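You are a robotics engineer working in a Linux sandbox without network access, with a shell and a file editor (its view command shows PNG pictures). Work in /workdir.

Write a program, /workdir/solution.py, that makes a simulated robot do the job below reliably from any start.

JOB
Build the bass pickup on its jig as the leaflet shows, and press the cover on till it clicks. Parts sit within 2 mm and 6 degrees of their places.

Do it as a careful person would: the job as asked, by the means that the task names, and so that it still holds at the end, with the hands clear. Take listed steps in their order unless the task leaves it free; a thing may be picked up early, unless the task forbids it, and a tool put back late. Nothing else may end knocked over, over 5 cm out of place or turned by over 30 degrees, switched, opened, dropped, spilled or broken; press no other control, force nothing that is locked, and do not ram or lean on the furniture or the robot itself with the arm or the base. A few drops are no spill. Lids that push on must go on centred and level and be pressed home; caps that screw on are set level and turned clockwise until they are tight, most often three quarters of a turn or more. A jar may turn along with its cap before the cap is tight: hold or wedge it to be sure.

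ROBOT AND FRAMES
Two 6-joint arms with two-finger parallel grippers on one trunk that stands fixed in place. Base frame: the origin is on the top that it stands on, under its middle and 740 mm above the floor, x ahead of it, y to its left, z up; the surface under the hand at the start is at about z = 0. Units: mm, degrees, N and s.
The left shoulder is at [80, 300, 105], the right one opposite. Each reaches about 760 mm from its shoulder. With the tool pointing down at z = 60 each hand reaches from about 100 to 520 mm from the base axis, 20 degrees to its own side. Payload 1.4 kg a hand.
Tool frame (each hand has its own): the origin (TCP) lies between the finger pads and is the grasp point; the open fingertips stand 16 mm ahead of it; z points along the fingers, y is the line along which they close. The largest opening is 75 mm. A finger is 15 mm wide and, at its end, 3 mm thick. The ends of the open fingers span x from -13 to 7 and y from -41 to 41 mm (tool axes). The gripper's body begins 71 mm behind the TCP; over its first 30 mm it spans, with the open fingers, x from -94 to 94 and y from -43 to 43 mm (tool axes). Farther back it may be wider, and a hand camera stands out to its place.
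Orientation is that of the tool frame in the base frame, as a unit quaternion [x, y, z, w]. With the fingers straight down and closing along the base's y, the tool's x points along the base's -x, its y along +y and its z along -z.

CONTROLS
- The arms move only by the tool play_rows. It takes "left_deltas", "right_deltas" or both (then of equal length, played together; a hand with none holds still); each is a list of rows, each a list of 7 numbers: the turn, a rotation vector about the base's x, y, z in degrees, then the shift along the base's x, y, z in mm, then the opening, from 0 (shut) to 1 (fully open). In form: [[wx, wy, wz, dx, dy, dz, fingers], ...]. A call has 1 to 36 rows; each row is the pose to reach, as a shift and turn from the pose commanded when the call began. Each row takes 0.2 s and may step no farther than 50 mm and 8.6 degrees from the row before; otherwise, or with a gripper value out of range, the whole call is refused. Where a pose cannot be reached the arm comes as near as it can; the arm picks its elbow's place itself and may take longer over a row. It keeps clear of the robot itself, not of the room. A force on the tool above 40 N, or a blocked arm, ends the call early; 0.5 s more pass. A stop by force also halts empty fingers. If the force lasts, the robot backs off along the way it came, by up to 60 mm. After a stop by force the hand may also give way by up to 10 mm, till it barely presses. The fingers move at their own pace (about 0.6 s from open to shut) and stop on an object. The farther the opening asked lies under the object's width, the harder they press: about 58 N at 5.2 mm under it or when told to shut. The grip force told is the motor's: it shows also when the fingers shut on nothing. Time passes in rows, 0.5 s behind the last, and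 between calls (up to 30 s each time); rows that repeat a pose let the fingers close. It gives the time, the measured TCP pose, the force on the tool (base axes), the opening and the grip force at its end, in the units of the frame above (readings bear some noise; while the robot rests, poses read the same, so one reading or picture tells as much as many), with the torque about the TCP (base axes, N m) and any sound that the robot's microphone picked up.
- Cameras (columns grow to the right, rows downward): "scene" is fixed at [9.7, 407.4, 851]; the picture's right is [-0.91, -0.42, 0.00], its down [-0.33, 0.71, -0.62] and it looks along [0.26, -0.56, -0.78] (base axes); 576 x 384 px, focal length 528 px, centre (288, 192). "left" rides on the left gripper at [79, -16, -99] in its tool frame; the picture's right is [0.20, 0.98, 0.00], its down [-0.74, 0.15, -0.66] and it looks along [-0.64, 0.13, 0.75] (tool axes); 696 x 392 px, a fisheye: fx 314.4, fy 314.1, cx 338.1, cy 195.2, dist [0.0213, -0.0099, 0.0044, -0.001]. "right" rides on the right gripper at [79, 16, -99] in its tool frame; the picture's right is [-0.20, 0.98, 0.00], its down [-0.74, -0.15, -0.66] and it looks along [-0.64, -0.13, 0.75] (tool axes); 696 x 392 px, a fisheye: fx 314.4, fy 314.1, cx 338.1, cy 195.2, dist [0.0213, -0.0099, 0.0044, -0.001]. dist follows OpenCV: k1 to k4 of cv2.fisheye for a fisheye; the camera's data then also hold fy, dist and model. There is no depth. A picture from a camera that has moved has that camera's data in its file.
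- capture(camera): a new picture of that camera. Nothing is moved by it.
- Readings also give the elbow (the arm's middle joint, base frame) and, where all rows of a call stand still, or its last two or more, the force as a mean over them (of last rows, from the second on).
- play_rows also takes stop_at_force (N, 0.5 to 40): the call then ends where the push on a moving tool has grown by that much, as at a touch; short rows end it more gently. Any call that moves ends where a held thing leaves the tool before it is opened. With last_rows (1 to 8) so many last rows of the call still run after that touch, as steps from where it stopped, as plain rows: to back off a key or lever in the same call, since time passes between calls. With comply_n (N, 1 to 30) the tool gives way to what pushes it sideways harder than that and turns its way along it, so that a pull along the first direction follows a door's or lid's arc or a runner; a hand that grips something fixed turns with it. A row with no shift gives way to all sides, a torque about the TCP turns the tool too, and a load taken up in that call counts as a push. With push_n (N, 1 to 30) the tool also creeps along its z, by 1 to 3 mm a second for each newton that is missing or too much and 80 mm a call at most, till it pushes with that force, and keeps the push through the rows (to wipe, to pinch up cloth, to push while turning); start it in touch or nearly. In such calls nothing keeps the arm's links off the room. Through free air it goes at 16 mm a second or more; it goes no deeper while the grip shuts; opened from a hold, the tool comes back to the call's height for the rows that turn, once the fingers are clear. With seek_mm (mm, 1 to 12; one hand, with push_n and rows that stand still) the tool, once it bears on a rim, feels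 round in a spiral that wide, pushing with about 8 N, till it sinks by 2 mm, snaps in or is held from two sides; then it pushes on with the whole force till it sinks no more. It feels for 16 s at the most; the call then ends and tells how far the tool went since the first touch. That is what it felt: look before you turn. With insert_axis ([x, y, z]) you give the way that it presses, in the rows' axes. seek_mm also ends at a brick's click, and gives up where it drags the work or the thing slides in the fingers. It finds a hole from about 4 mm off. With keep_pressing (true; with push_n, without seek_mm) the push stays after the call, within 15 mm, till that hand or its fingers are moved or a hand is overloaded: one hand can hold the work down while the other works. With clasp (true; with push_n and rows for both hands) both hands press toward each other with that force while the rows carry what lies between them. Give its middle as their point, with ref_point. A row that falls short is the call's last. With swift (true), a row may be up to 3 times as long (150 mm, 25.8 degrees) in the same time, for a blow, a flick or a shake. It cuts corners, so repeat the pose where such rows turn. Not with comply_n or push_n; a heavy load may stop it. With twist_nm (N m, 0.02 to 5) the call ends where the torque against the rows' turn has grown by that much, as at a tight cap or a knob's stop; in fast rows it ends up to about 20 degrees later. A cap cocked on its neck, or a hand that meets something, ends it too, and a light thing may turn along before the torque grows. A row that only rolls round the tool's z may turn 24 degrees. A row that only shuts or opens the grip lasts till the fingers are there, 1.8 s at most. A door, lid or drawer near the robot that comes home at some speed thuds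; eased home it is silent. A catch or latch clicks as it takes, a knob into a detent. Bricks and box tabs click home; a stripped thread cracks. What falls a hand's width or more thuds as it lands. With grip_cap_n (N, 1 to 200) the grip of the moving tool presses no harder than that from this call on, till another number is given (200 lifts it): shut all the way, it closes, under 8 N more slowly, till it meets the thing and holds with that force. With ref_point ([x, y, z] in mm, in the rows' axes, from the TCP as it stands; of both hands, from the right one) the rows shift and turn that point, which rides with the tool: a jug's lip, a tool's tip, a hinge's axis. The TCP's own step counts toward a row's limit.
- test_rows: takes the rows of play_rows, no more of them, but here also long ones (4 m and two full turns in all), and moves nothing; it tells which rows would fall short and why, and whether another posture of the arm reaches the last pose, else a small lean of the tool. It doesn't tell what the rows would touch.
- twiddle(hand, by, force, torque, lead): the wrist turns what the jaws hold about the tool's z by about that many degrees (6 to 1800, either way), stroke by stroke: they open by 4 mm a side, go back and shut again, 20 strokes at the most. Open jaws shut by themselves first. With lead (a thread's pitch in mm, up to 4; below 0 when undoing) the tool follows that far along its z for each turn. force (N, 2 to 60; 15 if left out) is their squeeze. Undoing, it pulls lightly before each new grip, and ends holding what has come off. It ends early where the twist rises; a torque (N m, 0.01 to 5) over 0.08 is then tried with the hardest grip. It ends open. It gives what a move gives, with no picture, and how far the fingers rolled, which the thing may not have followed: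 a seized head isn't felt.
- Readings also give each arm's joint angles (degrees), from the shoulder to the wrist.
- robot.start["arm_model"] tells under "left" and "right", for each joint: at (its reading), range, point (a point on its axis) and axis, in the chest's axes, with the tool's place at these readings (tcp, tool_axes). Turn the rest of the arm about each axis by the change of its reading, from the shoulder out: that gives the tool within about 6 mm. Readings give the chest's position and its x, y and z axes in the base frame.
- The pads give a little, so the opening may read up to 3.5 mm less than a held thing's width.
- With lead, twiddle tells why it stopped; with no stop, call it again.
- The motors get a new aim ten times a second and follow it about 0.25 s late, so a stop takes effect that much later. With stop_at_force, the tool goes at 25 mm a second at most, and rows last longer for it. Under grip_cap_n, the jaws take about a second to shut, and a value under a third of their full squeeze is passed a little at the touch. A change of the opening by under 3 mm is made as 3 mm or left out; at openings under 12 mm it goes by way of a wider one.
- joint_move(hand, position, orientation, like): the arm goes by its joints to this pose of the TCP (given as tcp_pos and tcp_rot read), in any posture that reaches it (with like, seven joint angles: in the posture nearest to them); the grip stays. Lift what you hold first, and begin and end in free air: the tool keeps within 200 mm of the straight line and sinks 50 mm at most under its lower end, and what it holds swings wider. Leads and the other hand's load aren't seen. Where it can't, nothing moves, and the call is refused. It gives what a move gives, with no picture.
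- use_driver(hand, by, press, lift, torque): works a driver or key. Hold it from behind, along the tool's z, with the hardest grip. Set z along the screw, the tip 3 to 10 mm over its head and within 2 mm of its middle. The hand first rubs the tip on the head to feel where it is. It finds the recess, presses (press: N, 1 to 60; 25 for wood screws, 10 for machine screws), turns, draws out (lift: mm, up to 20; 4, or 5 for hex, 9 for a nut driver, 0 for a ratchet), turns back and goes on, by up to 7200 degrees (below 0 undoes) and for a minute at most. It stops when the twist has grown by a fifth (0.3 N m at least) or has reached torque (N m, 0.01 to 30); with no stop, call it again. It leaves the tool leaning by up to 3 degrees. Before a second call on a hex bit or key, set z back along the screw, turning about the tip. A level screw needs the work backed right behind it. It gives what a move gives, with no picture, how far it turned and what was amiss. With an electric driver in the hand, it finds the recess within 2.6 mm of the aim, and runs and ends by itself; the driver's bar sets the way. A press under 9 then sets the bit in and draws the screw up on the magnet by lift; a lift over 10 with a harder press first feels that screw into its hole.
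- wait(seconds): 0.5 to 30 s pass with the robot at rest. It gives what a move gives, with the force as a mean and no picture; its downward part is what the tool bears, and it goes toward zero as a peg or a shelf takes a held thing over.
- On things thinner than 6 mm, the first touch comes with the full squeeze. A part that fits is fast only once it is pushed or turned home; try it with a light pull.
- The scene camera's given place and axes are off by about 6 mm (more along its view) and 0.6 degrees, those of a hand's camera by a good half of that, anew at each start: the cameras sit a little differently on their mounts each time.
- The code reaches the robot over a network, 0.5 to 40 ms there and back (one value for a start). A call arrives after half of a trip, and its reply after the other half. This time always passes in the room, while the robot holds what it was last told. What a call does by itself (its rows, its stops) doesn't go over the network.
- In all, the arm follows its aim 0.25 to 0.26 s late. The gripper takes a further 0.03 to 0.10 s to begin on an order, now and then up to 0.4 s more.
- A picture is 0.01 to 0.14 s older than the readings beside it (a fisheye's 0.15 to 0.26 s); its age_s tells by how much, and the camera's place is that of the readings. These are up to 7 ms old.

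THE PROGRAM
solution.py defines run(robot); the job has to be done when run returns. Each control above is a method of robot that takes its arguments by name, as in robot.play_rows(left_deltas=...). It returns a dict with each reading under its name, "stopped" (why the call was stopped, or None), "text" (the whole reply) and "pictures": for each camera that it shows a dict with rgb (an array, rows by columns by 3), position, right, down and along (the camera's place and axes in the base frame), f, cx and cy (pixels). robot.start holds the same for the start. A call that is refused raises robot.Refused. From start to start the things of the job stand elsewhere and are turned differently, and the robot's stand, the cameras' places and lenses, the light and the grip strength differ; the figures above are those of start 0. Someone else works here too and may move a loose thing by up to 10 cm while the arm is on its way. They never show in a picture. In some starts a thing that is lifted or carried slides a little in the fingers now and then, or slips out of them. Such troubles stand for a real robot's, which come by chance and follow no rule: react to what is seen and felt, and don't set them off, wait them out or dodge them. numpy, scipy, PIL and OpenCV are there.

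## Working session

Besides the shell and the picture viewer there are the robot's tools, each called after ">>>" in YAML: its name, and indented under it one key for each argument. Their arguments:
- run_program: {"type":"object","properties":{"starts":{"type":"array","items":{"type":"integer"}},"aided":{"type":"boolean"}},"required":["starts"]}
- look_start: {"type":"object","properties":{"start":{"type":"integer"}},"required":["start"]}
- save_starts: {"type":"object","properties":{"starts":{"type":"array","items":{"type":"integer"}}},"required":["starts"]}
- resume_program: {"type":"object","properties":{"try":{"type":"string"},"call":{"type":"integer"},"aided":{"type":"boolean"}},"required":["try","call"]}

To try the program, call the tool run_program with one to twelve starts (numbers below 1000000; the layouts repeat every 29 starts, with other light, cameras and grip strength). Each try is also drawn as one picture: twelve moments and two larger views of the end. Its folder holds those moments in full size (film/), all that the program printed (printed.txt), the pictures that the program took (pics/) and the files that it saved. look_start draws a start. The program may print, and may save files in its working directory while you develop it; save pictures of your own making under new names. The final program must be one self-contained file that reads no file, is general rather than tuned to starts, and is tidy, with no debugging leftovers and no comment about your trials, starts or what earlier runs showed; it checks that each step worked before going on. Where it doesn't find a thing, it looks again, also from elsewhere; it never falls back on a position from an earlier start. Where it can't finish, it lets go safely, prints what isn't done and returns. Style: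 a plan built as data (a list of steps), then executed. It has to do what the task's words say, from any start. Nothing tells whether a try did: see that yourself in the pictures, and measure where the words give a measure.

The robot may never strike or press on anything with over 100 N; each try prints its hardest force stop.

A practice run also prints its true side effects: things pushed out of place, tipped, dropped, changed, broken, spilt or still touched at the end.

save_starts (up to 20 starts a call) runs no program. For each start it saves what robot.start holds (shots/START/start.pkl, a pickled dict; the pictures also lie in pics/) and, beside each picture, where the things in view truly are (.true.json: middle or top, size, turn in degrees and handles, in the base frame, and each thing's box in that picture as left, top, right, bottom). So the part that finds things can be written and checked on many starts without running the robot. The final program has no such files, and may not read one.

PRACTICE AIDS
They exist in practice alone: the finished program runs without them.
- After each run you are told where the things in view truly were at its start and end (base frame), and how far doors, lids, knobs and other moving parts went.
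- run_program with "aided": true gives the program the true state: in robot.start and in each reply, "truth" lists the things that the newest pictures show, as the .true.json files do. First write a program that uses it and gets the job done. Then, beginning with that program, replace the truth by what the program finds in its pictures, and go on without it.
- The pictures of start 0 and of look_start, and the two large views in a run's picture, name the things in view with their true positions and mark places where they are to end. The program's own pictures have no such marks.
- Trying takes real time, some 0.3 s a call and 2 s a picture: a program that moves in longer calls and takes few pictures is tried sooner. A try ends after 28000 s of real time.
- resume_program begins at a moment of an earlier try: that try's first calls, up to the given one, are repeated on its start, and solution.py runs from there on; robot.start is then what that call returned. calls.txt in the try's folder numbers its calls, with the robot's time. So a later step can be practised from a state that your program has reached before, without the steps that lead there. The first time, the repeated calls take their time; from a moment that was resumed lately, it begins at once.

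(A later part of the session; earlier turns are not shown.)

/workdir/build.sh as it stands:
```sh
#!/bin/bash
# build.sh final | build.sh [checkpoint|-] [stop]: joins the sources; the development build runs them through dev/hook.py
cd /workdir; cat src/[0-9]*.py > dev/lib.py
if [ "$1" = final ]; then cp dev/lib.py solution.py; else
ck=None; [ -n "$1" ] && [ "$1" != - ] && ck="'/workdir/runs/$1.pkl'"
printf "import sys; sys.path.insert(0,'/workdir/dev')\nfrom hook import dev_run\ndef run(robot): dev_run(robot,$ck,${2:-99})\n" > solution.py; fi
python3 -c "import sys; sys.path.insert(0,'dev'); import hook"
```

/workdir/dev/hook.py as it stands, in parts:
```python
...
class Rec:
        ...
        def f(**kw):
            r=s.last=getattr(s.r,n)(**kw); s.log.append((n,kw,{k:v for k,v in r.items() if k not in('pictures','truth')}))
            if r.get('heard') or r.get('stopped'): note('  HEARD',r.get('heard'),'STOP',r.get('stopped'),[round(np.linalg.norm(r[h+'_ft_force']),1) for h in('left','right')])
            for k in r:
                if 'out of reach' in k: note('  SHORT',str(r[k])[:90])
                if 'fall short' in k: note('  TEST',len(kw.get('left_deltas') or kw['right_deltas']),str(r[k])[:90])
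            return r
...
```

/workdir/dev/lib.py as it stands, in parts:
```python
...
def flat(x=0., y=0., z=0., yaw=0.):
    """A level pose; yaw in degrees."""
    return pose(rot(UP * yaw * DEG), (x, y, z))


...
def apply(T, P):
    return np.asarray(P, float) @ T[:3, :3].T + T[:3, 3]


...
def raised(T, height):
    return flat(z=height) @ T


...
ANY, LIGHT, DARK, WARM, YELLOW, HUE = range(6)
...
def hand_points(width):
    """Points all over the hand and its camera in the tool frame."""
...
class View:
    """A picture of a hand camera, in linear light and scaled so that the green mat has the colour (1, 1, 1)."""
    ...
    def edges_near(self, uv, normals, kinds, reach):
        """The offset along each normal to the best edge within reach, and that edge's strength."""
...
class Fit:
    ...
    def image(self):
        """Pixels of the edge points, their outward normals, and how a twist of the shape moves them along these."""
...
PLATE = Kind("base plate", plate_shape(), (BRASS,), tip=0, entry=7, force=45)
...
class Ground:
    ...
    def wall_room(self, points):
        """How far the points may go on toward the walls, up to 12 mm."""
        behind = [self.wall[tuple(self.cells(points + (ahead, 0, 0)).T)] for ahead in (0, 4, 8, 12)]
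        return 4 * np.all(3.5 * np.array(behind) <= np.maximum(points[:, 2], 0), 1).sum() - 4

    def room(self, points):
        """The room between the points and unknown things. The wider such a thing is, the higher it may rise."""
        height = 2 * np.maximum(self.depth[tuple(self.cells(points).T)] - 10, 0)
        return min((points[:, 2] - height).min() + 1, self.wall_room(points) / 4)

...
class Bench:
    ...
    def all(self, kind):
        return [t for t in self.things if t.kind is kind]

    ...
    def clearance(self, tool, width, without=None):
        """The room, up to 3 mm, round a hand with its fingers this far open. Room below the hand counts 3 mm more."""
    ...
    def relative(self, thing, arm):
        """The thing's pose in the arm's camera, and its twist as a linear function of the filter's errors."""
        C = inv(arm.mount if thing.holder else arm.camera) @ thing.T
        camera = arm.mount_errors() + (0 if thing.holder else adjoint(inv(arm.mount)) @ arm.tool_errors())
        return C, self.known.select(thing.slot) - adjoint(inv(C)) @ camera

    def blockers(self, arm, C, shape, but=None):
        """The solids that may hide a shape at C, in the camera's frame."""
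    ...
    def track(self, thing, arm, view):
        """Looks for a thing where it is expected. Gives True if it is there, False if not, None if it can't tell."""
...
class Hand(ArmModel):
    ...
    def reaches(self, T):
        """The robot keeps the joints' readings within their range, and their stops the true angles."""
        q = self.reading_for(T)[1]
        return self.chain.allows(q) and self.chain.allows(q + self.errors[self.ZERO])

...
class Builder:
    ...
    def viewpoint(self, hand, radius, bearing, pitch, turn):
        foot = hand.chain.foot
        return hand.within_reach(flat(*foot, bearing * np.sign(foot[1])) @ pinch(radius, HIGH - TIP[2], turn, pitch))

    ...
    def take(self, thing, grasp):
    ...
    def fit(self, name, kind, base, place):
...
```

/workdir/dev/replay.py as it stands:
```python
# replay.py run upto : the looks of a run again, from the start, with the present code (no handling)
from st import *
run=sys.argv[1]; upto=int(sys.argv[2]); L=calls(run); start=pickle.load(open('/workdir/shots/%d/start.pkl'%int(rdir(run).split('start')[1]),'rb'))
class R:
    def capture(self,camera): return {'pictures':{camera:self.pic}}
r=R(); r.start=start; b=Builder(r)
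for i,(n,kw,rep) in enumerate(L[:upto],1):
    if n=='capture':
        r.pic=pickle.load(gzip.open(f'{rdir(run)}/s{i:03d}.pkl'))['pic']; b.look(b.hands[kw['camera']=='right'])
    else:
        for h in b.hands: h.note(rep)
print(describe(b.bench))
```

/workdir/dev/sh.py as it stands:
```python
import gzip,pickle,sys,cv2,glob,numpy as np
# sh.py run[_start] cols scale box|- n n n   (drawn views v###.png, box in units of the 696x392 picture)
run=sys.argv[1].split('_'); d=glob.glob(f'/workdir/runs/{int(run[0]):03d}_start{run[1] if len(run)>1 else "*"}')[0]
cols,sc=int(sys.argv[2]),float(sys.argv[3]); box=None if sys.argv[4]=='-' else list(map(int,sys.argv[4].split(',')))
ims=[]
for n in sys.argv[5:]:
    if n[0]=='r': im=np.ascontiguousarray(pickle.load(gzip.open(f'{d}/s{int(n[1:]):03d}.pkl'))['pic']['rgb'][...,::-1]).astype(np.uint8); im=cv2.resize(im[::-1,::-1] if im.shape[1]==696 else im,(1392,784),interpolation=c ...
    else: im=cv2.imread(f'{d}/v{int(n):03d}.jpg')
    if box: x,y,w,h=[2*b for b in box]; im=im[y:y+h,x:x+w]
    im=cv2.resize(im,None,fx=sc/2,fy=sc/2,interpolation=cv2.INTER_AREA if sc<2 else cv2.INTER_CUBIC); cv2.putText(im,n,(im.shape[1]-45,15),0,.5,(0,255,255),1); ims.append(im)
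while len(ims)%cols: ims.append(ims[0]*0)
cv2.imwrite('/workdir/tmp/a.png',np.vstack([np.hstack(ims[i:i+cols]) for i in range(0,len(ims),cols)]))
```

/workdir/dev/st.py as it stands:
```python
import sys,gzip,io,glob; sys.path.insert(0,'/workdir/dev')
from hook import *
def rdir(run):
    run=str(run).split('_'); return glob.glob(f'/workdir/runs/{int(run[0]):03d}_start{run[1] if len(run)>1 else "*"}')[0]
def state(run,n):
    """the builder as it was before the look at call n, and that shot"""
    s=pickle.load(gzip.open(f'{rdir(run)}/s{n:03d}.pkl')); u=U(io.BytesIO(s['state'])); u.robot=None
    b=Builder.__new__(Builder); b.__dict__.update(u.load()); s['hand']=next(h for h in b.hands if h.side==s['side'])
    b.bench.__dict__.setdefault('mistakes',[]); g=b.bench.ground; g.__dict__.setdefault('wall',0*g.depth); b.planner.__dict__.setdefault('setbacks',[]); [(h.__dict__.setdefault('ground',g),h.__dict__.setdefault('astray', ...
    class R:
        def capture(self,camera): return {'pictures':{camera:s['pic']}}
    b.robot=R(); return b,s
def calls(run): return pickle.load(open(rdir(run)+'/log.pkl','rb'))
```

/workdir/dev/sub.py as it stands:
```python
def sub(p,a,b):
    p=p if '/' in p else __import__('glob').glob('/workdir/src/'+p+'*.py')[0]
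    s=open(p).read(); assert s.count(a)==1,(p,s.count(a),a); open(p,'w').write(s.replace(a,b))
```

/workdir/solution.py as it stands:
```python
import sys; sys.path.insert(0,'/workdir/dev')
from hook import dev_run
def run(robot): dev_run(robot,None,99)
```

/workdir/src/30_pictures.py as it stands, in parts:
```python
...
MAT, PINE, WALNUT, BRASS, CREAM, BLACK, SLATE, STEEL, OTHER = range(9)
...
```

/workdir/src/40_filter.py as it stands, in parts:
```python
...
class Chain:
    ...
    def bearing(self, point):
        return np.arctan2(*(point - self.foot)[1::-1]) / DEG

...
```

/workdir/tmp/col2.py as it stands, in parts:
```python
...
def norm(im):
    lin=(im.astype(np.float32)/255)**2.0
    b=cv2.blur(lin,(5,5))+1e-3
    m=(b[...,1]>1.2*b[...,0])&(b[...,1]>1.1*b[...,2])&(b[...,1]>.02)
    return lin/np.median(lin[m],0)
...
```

View /workdir/tmp/a.png

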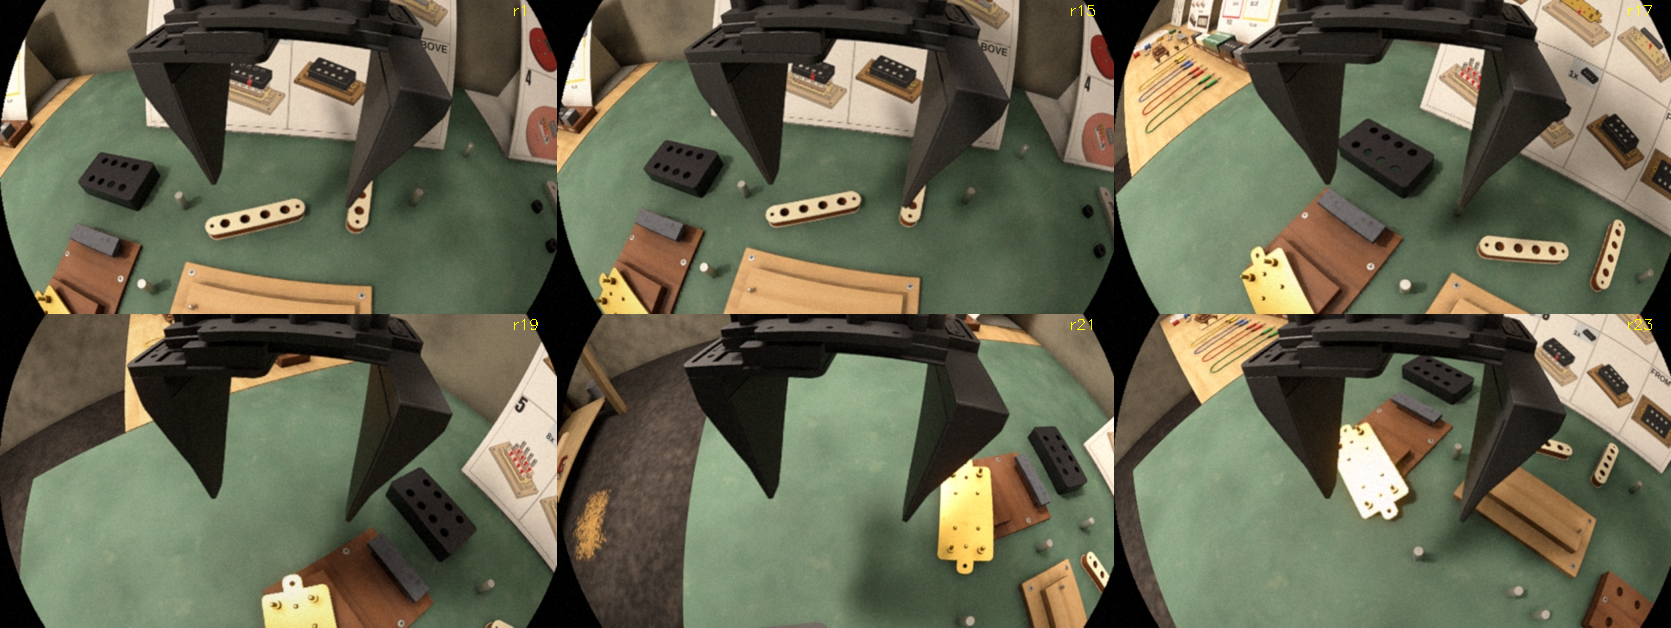

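```bash
cd /workdir && python3 - <<'E'
import sys; sys.path.insert(0,'dev')
from sub import sub
sub('30',"MAT, PINE, WALNUT, BRASS, CREAM, BLACK, SLATE, STEEL, OTHER = range(9)","MAT, PINE, WALNUT, BRASS, CREAM, BLACK, SLATE, STEEL, OTHER, GLARE = range(10)")
sub('30',"""        green = (g > 1.2 * r) & (g > 1.1 * b) & (g > .02)
""","""        green, clipped = (g > 1.2 * r) & (g > 1.1 * b) & (g > .02), cv2.blur(light[..., 0], (3, 3)) > .93
""")
sub('30',"""(red > .7) & (blue < -.15), (g < -1.15)""","""(red > .7) & (blue < -.15), clipped, (g < -1.15)""")
sub('30',"PINE, BLACK, SLATE, CREAM, STEEL], OTHER)","PINE, GLARE, BLACK, SLATE, CREAM, STEEL], OTHER)")
sub('50',"(BRASS,)","(BRASS, GLARE)")
sub('50',"(CREAM,)","(CREAM, GLARE)")
sub('50',"(STEEL, SLATE), count","(STEEL, SLATE, GLARE), count")
sub('50',"(axis == STEEL) + .6","np.isin(axis, (STEEL, GLARE)) + .6")
E
./build.sh; sed -n 75,190p src/30_pictures.py; cd dev; ls ../shots | head -40 | tr '\n' ' '; python3 replay.py 19_12 29 | cut -c1-900
```

```text
        kernel = x * np.exp(-x * x)
        windows = np.lib.stride_tricks.sliding_window_view(profile, 9, axis=1)
        rise = windows @ (kernel / (kernel @ x))
        colour = np.maximum(windows.mean(3), 0) + .03
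        level, plain = colour.mean(2), np.sqrt((rise ** 2).mean(2))
        hue = np.hypot(.38 * plain, .7 * level * np.ptp(rise / colour, axis=2))
        response = np.choose(kinds[:, None], [plain, *np.moveaxis(-rise @ CUES.T, 2, 0), hue])
        before, at, after, s = response[:, :-2], response[:, 1:-1], response[:, 2:], s[5:-5]
        strength = np.where((at >= before) & (at > after), 50 * np.maximum(at, 0) / np.sqrt(level[:, 1:-1]), 0)
        best = np.arange(len(uv)), np.argmax(np.sqrt(strength) * np.exp(-.7 * (s / reach) ** 2), 1)
        bow = np.minimum(before[best] - 2 * at[best] + after[best], -1e-6)
        return s[best[1]] + np.clip((before[best] - after[best]) / bow / 4, -.5, .5), strength[best]


class Fit:
    """A shape at a pose C in the camera's frame, to be drawn onto the edges in the picture."""

    def __init__(self, view, shape, C, blockers=()):
        self.view, self.shape, self.blockers = view, shape, blockers
        self.share, self.information = 0., np.zeros((6, 6))
        self.set(C)

    def in_sight(self, points, own=()):
        eye = inv(self.C)[:3, 3]
        seen = self.view.inside(self.view.pixels(apply(self.C, points)))
        seen[seen] = ~hidden(points[seen], eye, own, -.15)
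        ahead = apply(self.C, points[seen] + 3 * unit(eye - points[seen]))
        seen[seen] = ~hidden(ahead, np.zeros(3), self.blockers, .8)
        return seen

    def set(self, C):
        self.C = C
        rows, counts = self.shape.outline(inv(C)[:3, 3])
        rows = rows[counts]
        seen = self.in_sight(rows[:, :3], self.shape.solids)
        self.exposed = seen.sum() / max(len(rows), 1)
        self.points, self.along, self.out = np.split(rows[seen, :9], 3, axis=1)
        self.kinds, self.weights = rows[seen, 9].astype(int), rows[seen, 11]

    def image(self):
        """Pixels of the edge points, their outward normals, and how a twist of the shape moves them along these."""
        def pixels(shift):
            return self.view.pixels(apply(self.C, self.points + .05 * shift))
        uv = pixels(0)
        normals = unit(pixels(self.along) - uv)[:, ::-1] * (1, -1)
        normals *= np.where(np.sum(normals * (pixels(self.out) - uv), 1) < 0, -1, 1)[:, None]
        g = np.stack([np.sum((pixels(axis) - uv) * normals, 1) / .05 for axis in np.eye(3)], 1)
        return uv, normals, np.c_[np.cross(self.points, g), g]

    def search(self, cov):
        """Looks through the poses that the covariance allows, from coarse to fine."""
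        dice = np.random.default_rng(0)
        while len(self.points) >= 8:
            _, normals, J = self.image()
            doubt = np.sqrt(np.mean(np.sum(J @ cov * J, 1)))
            if doubt < 1.3:
                return
            twists = dice.standard_normal((int(np.clip(150 * doubt, 300, 1500)), 6)) @ np.linalg.cholesky(cov).T * 1.3
            twists[0] = 0
            some = np.linspace(0, len(J) - 1, min(90, len(J))).astype(int)
            points = self.points[some] @ Rotation.from_rotvec(twists[:, :3]).as_matrix().transpose(0, 2, 1)
            uv = self.view.pixels(apply(self.C, points + twists[:, None, 3:]).astype(np.float32))
            g = cv2.remap(self.view.slope(1.2 if doubt < 3 else 2 if doubt < 7 else 3.5),
                          uv.astype(np.float32), None, cv2.INTER_LINEAR)
            nu, nv = normals[some].T
            light, warm = g[..., 0] * nu + g[..., 2] * nv, g[..., 1] * nu + g[..., 3] * nv
            plain = light ** 2 + warm ** 2
            match = np.choose(self.kinds[some], [plain, np.minimum(light, 0) ** 2, np.maximum(light, 0) ** 2,
                                                 2 * np.minimum(warm, 0) ** 2, plain, plain + warm ** 2])
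            score = match / ((g * g).sum(2) + 100) @ self.weights[some]
            self.set(self.C @ step_of(twists[score.argmax()]))
            cov = cov / 4

    def refine(self, expected, cov, reaches=(3, 2, 1.5, 1.5)):
        """Weighs the edges against the expected pose. A seventh unknown is how far bright areas bleed."""
        prior = np.linalg.inv(block_diag(cov, .25 ** 2))
        for reach in reaches:
            if len(self.points) < 8:
                return
            uv, normals, J = self.image()
            J = np.c_[J, np.take([0, 1, -1, 1, 0, 0], self.kinds)]
            offset, strength = self.view.edges_near(uv, normals, self.kinds, reach)
            so_far, x = np.r_[twist_of(inv(expected) @ self.C), 0], np.zeros(7)
            for _ in range(5):
                misfit = offset - J @ x
                w = self.weights * strength ** 2 / (strength ** 2 + 9) / (1 + (misfit / (.3 * reach)) ** 2) / .45 ** 2
                H = J.T * w @ J
                x = np.linalg.solve(H + prior, J.T @ (w * offset) - prior @ so_far)
            self.C = self.C @ step_of(x)
        self.good = (np.abs(misfit) < np.where(self.kinds == HUE, 1.3, .8)) & (strength > 1.5)
        self.share = self.weights @ self.good / self.weights.sum()
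        self.information = H[:6, :6] - np.outer(H[:6, 6], H[:6, 6]) / (H[6, 6] + prior[6, 6])

    def run(self, cov):
        expected = self.C
        self.search(cov)
        self.refine(expected, cov)
        twist = twist_of(inv(expected) @ self.C)
        self.share *= twist @ np.linalg.solve(cov, twist) < 40
        return self

    def coloured(self, colours, unseen):
        """The share of the plain surface in sight that has one of these colours."""
        skin = self.shape.skin[self.in_sight(self.shape.skin)]
        if not len(skin):
            return unseen
        return np.isin(self.view.colour_at(self.view.pixels(apply(self.C, skin))), colours).mean()

    def covers(self, rays):
        """Which of these rays of the camera meet the shape."""
        return hidden(900 * rays, np.zeros(3), moved(self.shape.solids, self.C), 1)
0 1 10 11 12 13 14 15 16 17 18 19 2 20 21 22 23 24 25 26 27 28 29 3 30 31 32 33 34 35 36 37 38 39 4 5 6 7 8 9 jig 330,304,9.6 y91 t0 h9; stand 307,489,2.5 y1 t0 h5; rack 289,113,8.0 y91 t0 h9; base  249,474,13.5 y71 t18 h2; cover 437,515,10.9 y88 t0 h7; coil 423,334,6.0 y115 t0 h6; coil 471,234,5.9 y172 t0 h6; bar 355,490,18.1 y91 t0 h6; pole  333,411,11.0 y-14 t0 h7; pole  426,412,11.0 y-3 t0 h5; pole  464,175,11.1 y11 t0 h4; pole  188,223,11.1 y92 t0 h4; pole  214,370,11.1 y20 t0 h4; pole  237,241,11.1 y-20 t0 h4; pole  240,276,11.1 y-31 t0 h4; pole  552,76,11.0 y0 t0 h1
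```

```bash
cd /workdir && cat > tmp/fv.py <<'E'
import sys; sys.path.insert(0,'dev')
from st import *
b,s=state('19_12',33); h=b.hands[0]
for v in MORE_VIEWS+VIEWS:
    T=b.viewpoint(h,*v); pts=apply(raised(T,3),hand_points(OPEN))
    print(v,T[:3,3].round(),round(b.bench.clearance(T,OPEN),1),'ground',round(b.bench.ground.room(pts),1),'wall',b.bench.ground.wall_room(pts),'robot',round(gap(pts,ROBOT),1),h.reaches(T))
E
python3 tmp/fv.py; grep -n "look l" runs/019_start12/dev.txt | wc -l; tail -5 runs/019_start12/dev.txt | cut -c1-200
```

```text
(250, -80, 18, 0) [104.  52. 124.] 3.0 ground 3.0 wall 12 robot 9.9 True
(250, -52, 18, 0) [215. 102. 124.] 3.0 ground 3.0 wall 12 robot 109.8 True
(250, -24, 18, 0) [290. 198. 124.] 3.0 ground 3.0 wall 12 robot 111.9 True
(250, 4, 18, 0) [310. 317. 124.] 3.0 ground 3.0 wall 12 robot 101.9 True
(250, 32, 18, 0) [272. 433. 124.] 3.0 ground 3.0 wall 12 robot 101.9 True
(250, 60, 18, 0) [186. 518. 124.] 3.0 ground 3.0 wall 12 robot 109.8 True
(200, -60, 0, -75) [160. 127. 122.] 3.0 ground 3.0 wall 12 robot 72.7 True
(200, -60, 0, 75) [160. 127. 122.] 3.0 ground 3.0 wall 12 robot 51.3 True
(200, -27, 0, -75) [238. 209. 122.] 3.0 ground 3.0 wall 12 robot 96.0 True
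(200, -27, 0, 75) [238. 209. 122.] 3.0 ground 3.0 wall 12 robot 97.3 True
(200, 6, 0, -75) [259. 321. 122.] 3.0 ground 3.0 wall 12 robot 97.1 True
(200, 6, 0, 75) [259. 321. 122.] 3.0 ground 3.0 wall 12 robot 95.4 True
(200, 39, 0, -75) [215. 426. 122.] 3.0 ground 3.0 wall 12 robot 95.3 True
(200, 39, 0, 75) [215. 426. 122.] 3.0 ground 3.0 wall 12 robot 97.1 True
(400, -60, 0, -75) [259. -46. 122.] 3.0 ground 3.0 wall 12 robot 112.4 True
(400, -60, 0, 75) [259. -46. 122.] 3.0 ground 3.0 wall 12 robot 104.0 True
(400, -27, 0, -75) [415. 119. 122.] 3.0 ground 3.0 wall 12 robot 280.5 True
(400, -27, 0, 75) [415. 119. 122.] 3.0 ground 3.0 wall 12 robot 259.2 True
(400, 6, 0, -75) [457. 342. 122.] 3.0 ground 3.0 wall 12 robot 290.1 True
(400, 6, 0, 75) [457. 342. 122.] 3.0 ground 3.0 wall 12 robot 288.3 True
(400, 39, 0, -75) [370. 551. 122.] 3.0 ground 3.0 wall 12 robot 288.3 True
(400, 39, 0, 75) [370. 551. 122.] 3.0 ground 3.0 wall 12 robot 290.0 True
(170, -10, 20, 0) [230. 270. 124.] 3.0 ground 3.0 wall 12 robot 85.2 True
(170, -45, 20, 0) [181. 179. 124.] 3.0 ground 3.0 wall 12 robot 79.8 True
(170, -78, 20, 0) [ 95. 133. 124.] 3.0 ground 3.0 wall 12 robot 21.7 True
(330, -75, 0, 0) [145. -19. 122.] 3.0 ground 3.0 wall 12 robot 48.4 True
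(330, -50, 0, 0) [272.  47. 122.] 3.0 ground 3.0 wall 12 robot 159.1 True
(330, -25, 0, 0) [359. 160. 122.] 3.0 ground 3.0 wall 12 robot 176.8 True
(330, 0, 0, 0) [390. 300. 122.] 3.0 ground 3.0 wall 12 robot 178.4 True
(330, 25, 0, 0) [359. 439. 122.] 3.0 ground 3.0 wall 12 robot 176.7 True
(330, 50, 0, 0) [272. 553. 122.] 3.0 ground 3.0 wall 12 robot 176.5 True
(170, 70, 20, 0) [118. 461. 124.] 3.0 ground 3.0 wall 12 robot 79.8 True
(170, 30, 20, 0) [209. 386. 124.] 3.0 ground 3.0 wall 12 robot 85.2 True
39
208   look l 0.6s co100 po93 po93 ji93 st94 -base@249,473,14t17
212   look r 0.3s 
212 RECOVER
213 PRINT Stopped, as no base plate is to be seen. Not done: set the base plate on the jig's pins; lay the bar between the studs; set the first coil on its posts; set the second coil on its posts; put
213 END 344 s real
```

```bash
cd /workdir && grep -n "base" runs/019_start12/dev.txt | cut -c1-200; grep "look l" runs/019_start12/dev.txt | tail -22 | cut -c1-110
```

```text
19:30 STEP 2 fit ('base plate',) t50.1
60:185   look l 1.0s co84 co100 po98 po90 po96 po94 ji100 st67 ba96 +base@248,474,13t17
61:188   look l 0.6s co100 po93 po96 ji91 st86 -base@248,474,13t17
66:205   look l 0.6s ba86 po88 st81 ba95 +base@249,473,14t17
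67:208   look l 0.6s co100 po93 po93 ji93 st94 -base@249,473,14t17
70:213 PRINT Stopped, as no base plate is to be seen. Not done: set the base plate on the jig's pins; lay the bar between the studs; set the first coil on its posts; set the second coil on its posts; 
66   look l 0.9s ra100 po100 ji97
74   look l 0.3s co100 ra100 po93 ji97 co100
83   look l 0.6s po85 ra100 po93 po81 ji93 co100
94   look l 0.4s po96 ra100 ji100 co100 po77 +pole@285,38,20
102   look l 0.5s ra100 po96 ji94
110   look l 0.4s co100 po97 po98 ra99 ba66 po92 po93 po88 ji96 st79
124   look l 0.5s co95 co100 po92 po93 ra100 ba76 po87 po85 po89 ji95 st95
133   look l 0.8s po74 ra100 po88
136   look l 0.4s co100 po92 po87 ra100 ji96 co100 po86
139   look l 0.3s co100 po100 ba89 po100 po77 ji95 st68
147   look l 0.4s co100 co99 po87 po81 ra98 ba88 po91 po92 po93 po97 ji98 st59
155   look l 0.4s po95 ra100 po94 po98 po96 ji98 co100 po98 st66
163   look l 0.9s co100 ba88 po78 st80
174   look l 0.4s co99 co100 po94 po96 po89 ba93 ji96 st93
177   look l 0.7s co100 po96 ra97 po97 po92 ji96 co100
185   look l 1.0s co84 co100 po98 po90 po96 po94 ji100 st67 ba96 +base@248,474,13t17
188   look l 0.6s co100 po93 po96 ji91 st86 -base@248,474,13t17
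191   look l 0.5s co98 co100 po79 po81 ba97 ji88 co100 st84
194   look l 0.6s co94 po94 ba100 po100 po92 ji95 st88
197   look l 0.7s co97 po96 ba77 st89
205   look l 0.6s ba86 po88 st81 ba95 +base@249,473,14t17
208   look l 0.6s co100 po93 po93 ji93 st94 -base@249,473,14t17
```

```bash
cd /workdir && python3 dev/sh.py 19_12 3 0.8 - r185 r188 r208 r191 r194 r205; cat > tmp/tr.py <<'E'
import sys; sys.path.insert(0,'dev')
from st import *
for n in (188,208):
    b,s=state('19_12',n); h=s['hand']; t=b.bench.all(PLATE)[0]; v=View(s['pic'])
    C,G=b.bench.relative(t,h); f=Fit(v,t.shape,C,b.bench.blockers(h,C,t.shape,t)); print(n,len(f.points),f.exposed,b.bench.track(t,h,v),t.fit and t.fit.share)
E
python3 tmp/tr.py
```

```text
188 144 0.9795918367346939 False 0.5086206896551724
208 141 0.9791666666666666 False 0.5132743362831859
```

View /workdir/tmp/a.png

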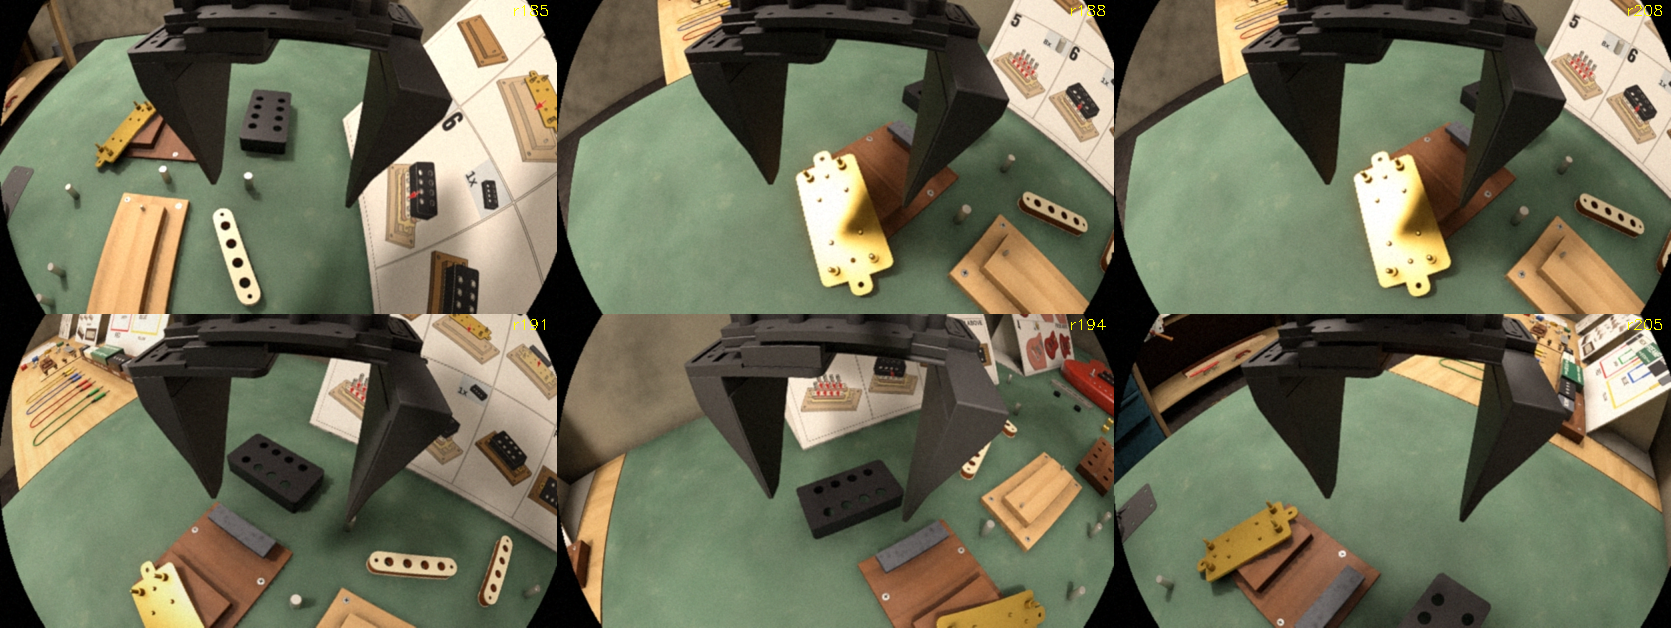

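```bash
cd /workdir && cat > tmp/tr.py <<'E'
import sys; sys.path.insert(0,'dev')
from st import *
ims=[]
for n in (188,):
    b,s=state('19_12',n); h=s['hand']; t=b.bench.all(PLATE)[0]; v=View(s['pic'])
    b.bench.track(t,h,v); f=t.fit
    uv,nr,J=f.image(); off,st=v.edges_near(uv,nr,f.kinds,3)
    raw=np.asarray(s['pic']['rgb']); ins=(uv-3*nr).round().astype(int); c=raw[ins[:,1],ins[:,0]]
    clip=(c>=250).sum(1)
    for k in range(4): m=clip==k; print(k,m.sum(),np.percentile(off[m],[10,50,90]).round(2) if m.any() else '',np.median(st[m]).round(1) if m.any() else '', f.good[m].mean() if m.any() else '')
    print(np.bincount(f.kinds))
    im=cv2.resize(raw.astype(np.uint8),None,fx=5,fy=5,interpolation=cv2.INTER_CUBIC)
    for p,g in zip(uv,f.good): cv2.circle(im,tuple(((p+.5)*5).round().astype(int)),2,(0,0,255) if g else (255,0,0),-1)
    lo=(uv.min(0)*5-40).astype(int); hi=(uv.max(0)*5+40).astype(int); cv2.imwrite('tmp/a.png',im[max(lo[1],0):hi[1],lo[0]:hi[0],::-1])
E
python3 tmp/tr.py; grep -n "def plate_shape" -A22 src/20_shapes.py; grep -n "class Shape" -A62 src/20_shapes.py
```

```text
0 87 [-0.58 -0.03  0.27] 37.4 0.9195402298850575
1 13 [0.09 1.75 2.99] 4.8 0.3076923076923077
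2 42 [-3.5   2.24  3.2 ] 0.9 0.023809523809523808
3 2 [-2.83 -0.17  2.5 ] 0.9 0.0
[24 19 48  0 53]
115:def plate_shape(lx=101.8, ly=55.5, r=5.3, h=2.3, ears=127.9, ear_y=15.8, hole_x=56.5, post_x=40.9, post_y=15, seat=9.2):
116-    s = Shape((ears, ly, h))
117-    s.block(lx, ly, r, 0, h, (26, 14, 3), LIGHT, YELLOW, keep=lambda x, y: abs(y) > 10)
118-    s.block(ears, ear_y, 6, 0, h, (40, 1, 3), LIGHT, YELLOW, keep=lambda x, y: abs(x) > 53)
119-    for i in (-1, 1):
120-        s.ring(i * hole_x, 0, h, 2.2, DARK, 2)
121-    for i, j in CORNERS:
122-        s.block(7.5, 7.5, 3.75, h, seat, (0, 0, 3), LIGHT, None, DARK, (i * post_x, j * post_y))
123-        s.flank(i * post_x, j * post_y, 3.75, h, seat, DARK, 2, .5)
124-        s.pin(i * post_x, j * post_y, 1.9, seat, 18)
125-    s.paint(np.linspace(-30, 30, 5), (-22, -5, 5, 22), h)
126-    s.paint((-48, 48), (-22, -6, 6, 22), h)
127-    return s
128-
129-
130-def bar_shape(lx=69.8, ly=18.7, h=6):
131-    s = Shape((lx, ly, h))
132-    s.block(lx, ly, 0, 0, h, (22, 7, 0), LIGHT, ANY, DARK)
133-    s.paint(np.linspace(-30, 30, 7), (-5, 0, 5), h)
134-    return s
135-
136-
137-def coil_shape(lx=94.9, ly=19, h=12, inner=9.5, outer=28.5, r=4.95, end=41, end_r=2.1):
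26:class Shape:
27-    """The edges that a thing shows, the solids that it fills and some points of its plain surface."""
28-
29-    def __init__(self, size=(0, 0, 0)):
30-        self.size = np.array(size, float)
31-        self.edges = np.zeros((0, 12))    # point, direction, outward direction, kind, facing, weight
32-        self.flanks = np.zeros((0, 6))    # of upright cylinders: x, y, z, radius, kind, weight
33-        self.solids, self.skin = [], np.zeros((0, 3))
34-
35-    def add(self, points, along, out, kind, facing=0, weight=1.):
36-        """Facing is 1 for edges that count only on the camera's side of the thing, -1 only on the far side."""
37-        rest = [np.broadcast_to(v, points.shape) for v in (along, out, (kind, facing, weight))]
38-        self.edges = np.vstack([self.edges, np.hstack([points, *rest])])
39-
40-    def level(self, points, normals, z, kind, facing=0, weight=1.):
41-        out = np.c_[normals, np.zeros(len(points))]
42-        self.add(np.c_[points, np.full(len(points), z)], np.cross(UP, out), out, kind, facing, weight)
43-
44-    def block(self, lx, ly, r, z0, z1, n, near, far, foot=None, centre=(0, 0), keep=None):
45-        points, normals = rounded(lx, ly, r, n, centre)
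46-        if keep:
47-            points, normals = points[keep(*points.T)], normals[keep(*points.T)]
48-        for z, kind, facing, weight in ((z1, near, 1, 1), (z1, far, -1, 1), (z0, foot, 1, .5)):
49-            if kind is not None:
50-                self.level(points, normals, z, kind, facing, weight)
51-        self.solids.append(prism(lx, ly, r, z0, z1, centre))
52-
53-    def ring(self, x, y, z, r, kind, n=3, weight=1.):
54-        self.level(*rounded(2 * r, 2 * r, r, (0, 0, n), (x, y)), z, kind, 0, weight)
55-
56-    def flank(self, x, y, r, z0, z1, kind, n, weight=1.):
57-        rows = [(x, y, z, r, kind, weight) for z in z0 + (np.arange(n) + .5) / n * (z1 - z0)]
58-        self.flanks = np.vstack([self.flanks, rows])
59-
60-    def pin(self, x, y, r, z0, z1):
61-        self.flank(x, y, r, z0, z1, ANY, 3, .5)
62-        self.solids.append(prism(2 * r, 2 * r, r, z0, z1, (x, y)))
63-
64-    def paint(self, xs, ys, z):
65-        self.skin = np.vstack([self.skin, list(itertools.product(xs, ys, [z]))])
66-
67-    def outline(self, eye):
68-        """The rows of edges as seen from the eye, and which of them count from there."""
69-        side = np.sum(unit(eye - self.edges[:, :3]) * self.edges[:, 6:9], 1)
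70-        facing = self.edges[:, 10]
71-        counts = np.where(facing > 0, side > .12, facing * side >= 0)
72-        f = np.repeat(self.flanks, 2, 0)
73-        d = eye[:2] - f[:, :2]
74-        far = np.linalg.norm(d, axis=1)
75-        a = np.arctan2(d[:, 1], d[:, 0]) + (-1) ** np.arange(len(f)) * np.arccos(np.minimum(f[:, 3] / far, 1))
76-        out = np.c_[np.cos(a), np.sin(a), 0 * a]
77-        sides = np.c_[f[:, :3] + out * f[:, 3:4], 0 * out + UP, out, f[:, 4], 0 * a, f[:, 5]]
78-        return np.vstack([self.edges, sides]), np.r_[counts, far > 5 * f[:, 3]]
79-
80-
81-def jig_shape(lx=159.2, ly=79.1, h=8.6, pad_x=127.1, pad_y=40.9, top=19.3, screw_x=71, screw_y=31):
82-    s = Shape((lx, ly, top))
83-    s.block(lx, ly, 0, 0, h, (28, 14, 0), LIGHT, WARM)
84-    s.block(pad_x, pad_y, 0, h, top, (22, 8, 0), LIGHT, None, DARK)
85-    for i, j in CORNERS:
86-        s.ring(i * screw_x, j * screw_y, h, 3.3, ANY, 2, .5)
87-    for i in (-1, 1):
88-        s.pin(i * 56.5, 0, 1.9, top, 26)
```

View /workdir/tmp/a.png

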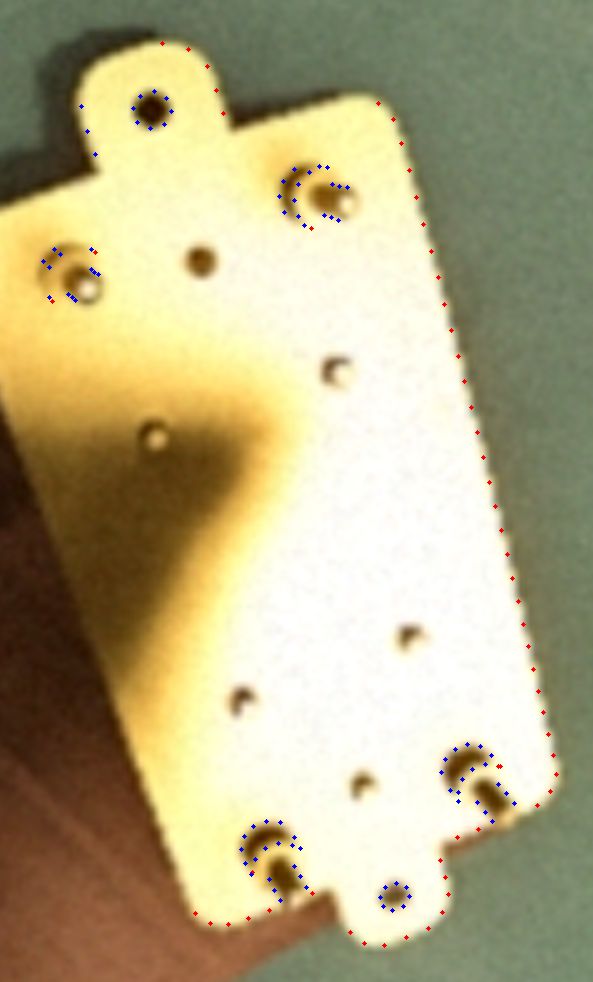

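```bash
cd /workdir && python3 - <<'E'
import sys; sys.path.insert(0,'dev')
from sub import sub
sub('30',"""        green, clipped = (g > 1.2 * r) & (g > 1.1 * b) & (g > .02), cv2.blur(light[..., 0], (3, 3)) > .93
""","""        green = (g > 1.2 * r) & (g > 1.1 * b) & (g > .02)
        self.clipped = cv2.blur(light[..., 0], (3, 3)) > .93
""")
sub('30',"""(red > .7) & (blue < -.15), clipped, (g < -1.15) & (blue > .05),
             (blue > red - .08) & (blue > .25), (g > .3)""","""(red > .7) & (blue < -.15), self.clipped, (g < -1.15) & (blue > .05),
             (blue > red - .08) & (blue > .25), (g > .3)""")
sub('30',"""    def colour_at(self, uv):
        u, v = np.clip(uv.round(), 0, self.size - 1).astype(int).T
        return self.colours[v, u]
""","""    def index(self, uv):
        return tuple(np.clip(uv.round(), 0, self.size - 1).astype(int).T[::-1])

    def colour_at(self, uv):
        return self.colours[self.index(uv)]
""")
sub('30',"""            J = np.c_[J, np.take([0, 1, -1, 1, 0, 0], self.kinds)]
            offset, strength = self.view.edges_near(uv, normals, self.kinds, reach)
""","""            glaring = (self.kinds == YELLOW) & self.view.clipped[self.view.index(uv - 3 * normals)]
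            kinds = np.where(glaring, LIGHT, self.kinds)
            J = np.c_[J, np.take([0, 1, -1, 1, 0, 0], kinds)]
            offset, strength = self.view.edges_near(uv, normals, kinds, reach)
""")
E
./build.sh; python3 tmp/tr.py; python3 - <<'E'
import sys; sys.path.insert(0,'/workdir/dev')
from st import *
for n in (188,208):
    b,s=state('19_12',n); h=s['hand']; t=b.bench.all(PLATE)[0]; v=View(s['pic']); print(b.bench.track(t,h,v),t.fit.share)
E
```

```text
0 87 [-0.51 -0.02  0.27] 37.4 0.9195402298850575
1 12 [0.09 1.74 2.94] 4.9 1.0
2 42 [-3.5   2.64  3.18] 1.6 1.0
3 3 [-3.5  -3.5   1.78] 0.0 1.0
[24 19 48  0 53]
True 0.9568965517241379
True 0.9690265486725663
```

```bash
cd /workdir && python3 - <<'E'
import sys; sys.path.insert(0,'dev')
from sub import sub
sub('70','''        """Looks at a place from above, if the hand gets there."""
        over = flat(*place[:2], 0, hand.chain.bearing(place))
        for back, turn, pitch in itertools.product((10, 50, -30), (0, -45, 45, -90, 90), (0, -20)):
''','''        """Looks at a place from above, if the hand gets there, and from a new side if it was mistaken there before."""
        over = flat(*place[:2], 0, hand.chain.bearing(place))
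        turns = np.roll((0, -45, 45, -90, 90), sum(np.linalg.norm(t.middle - place) < 15 for t in self.bench.mistakes))
        for back, turn, pitch in itertools.product((10, 50, -30), turns, (0, -20)):
''')
E
./build.sh
```

```text
(no output)
```

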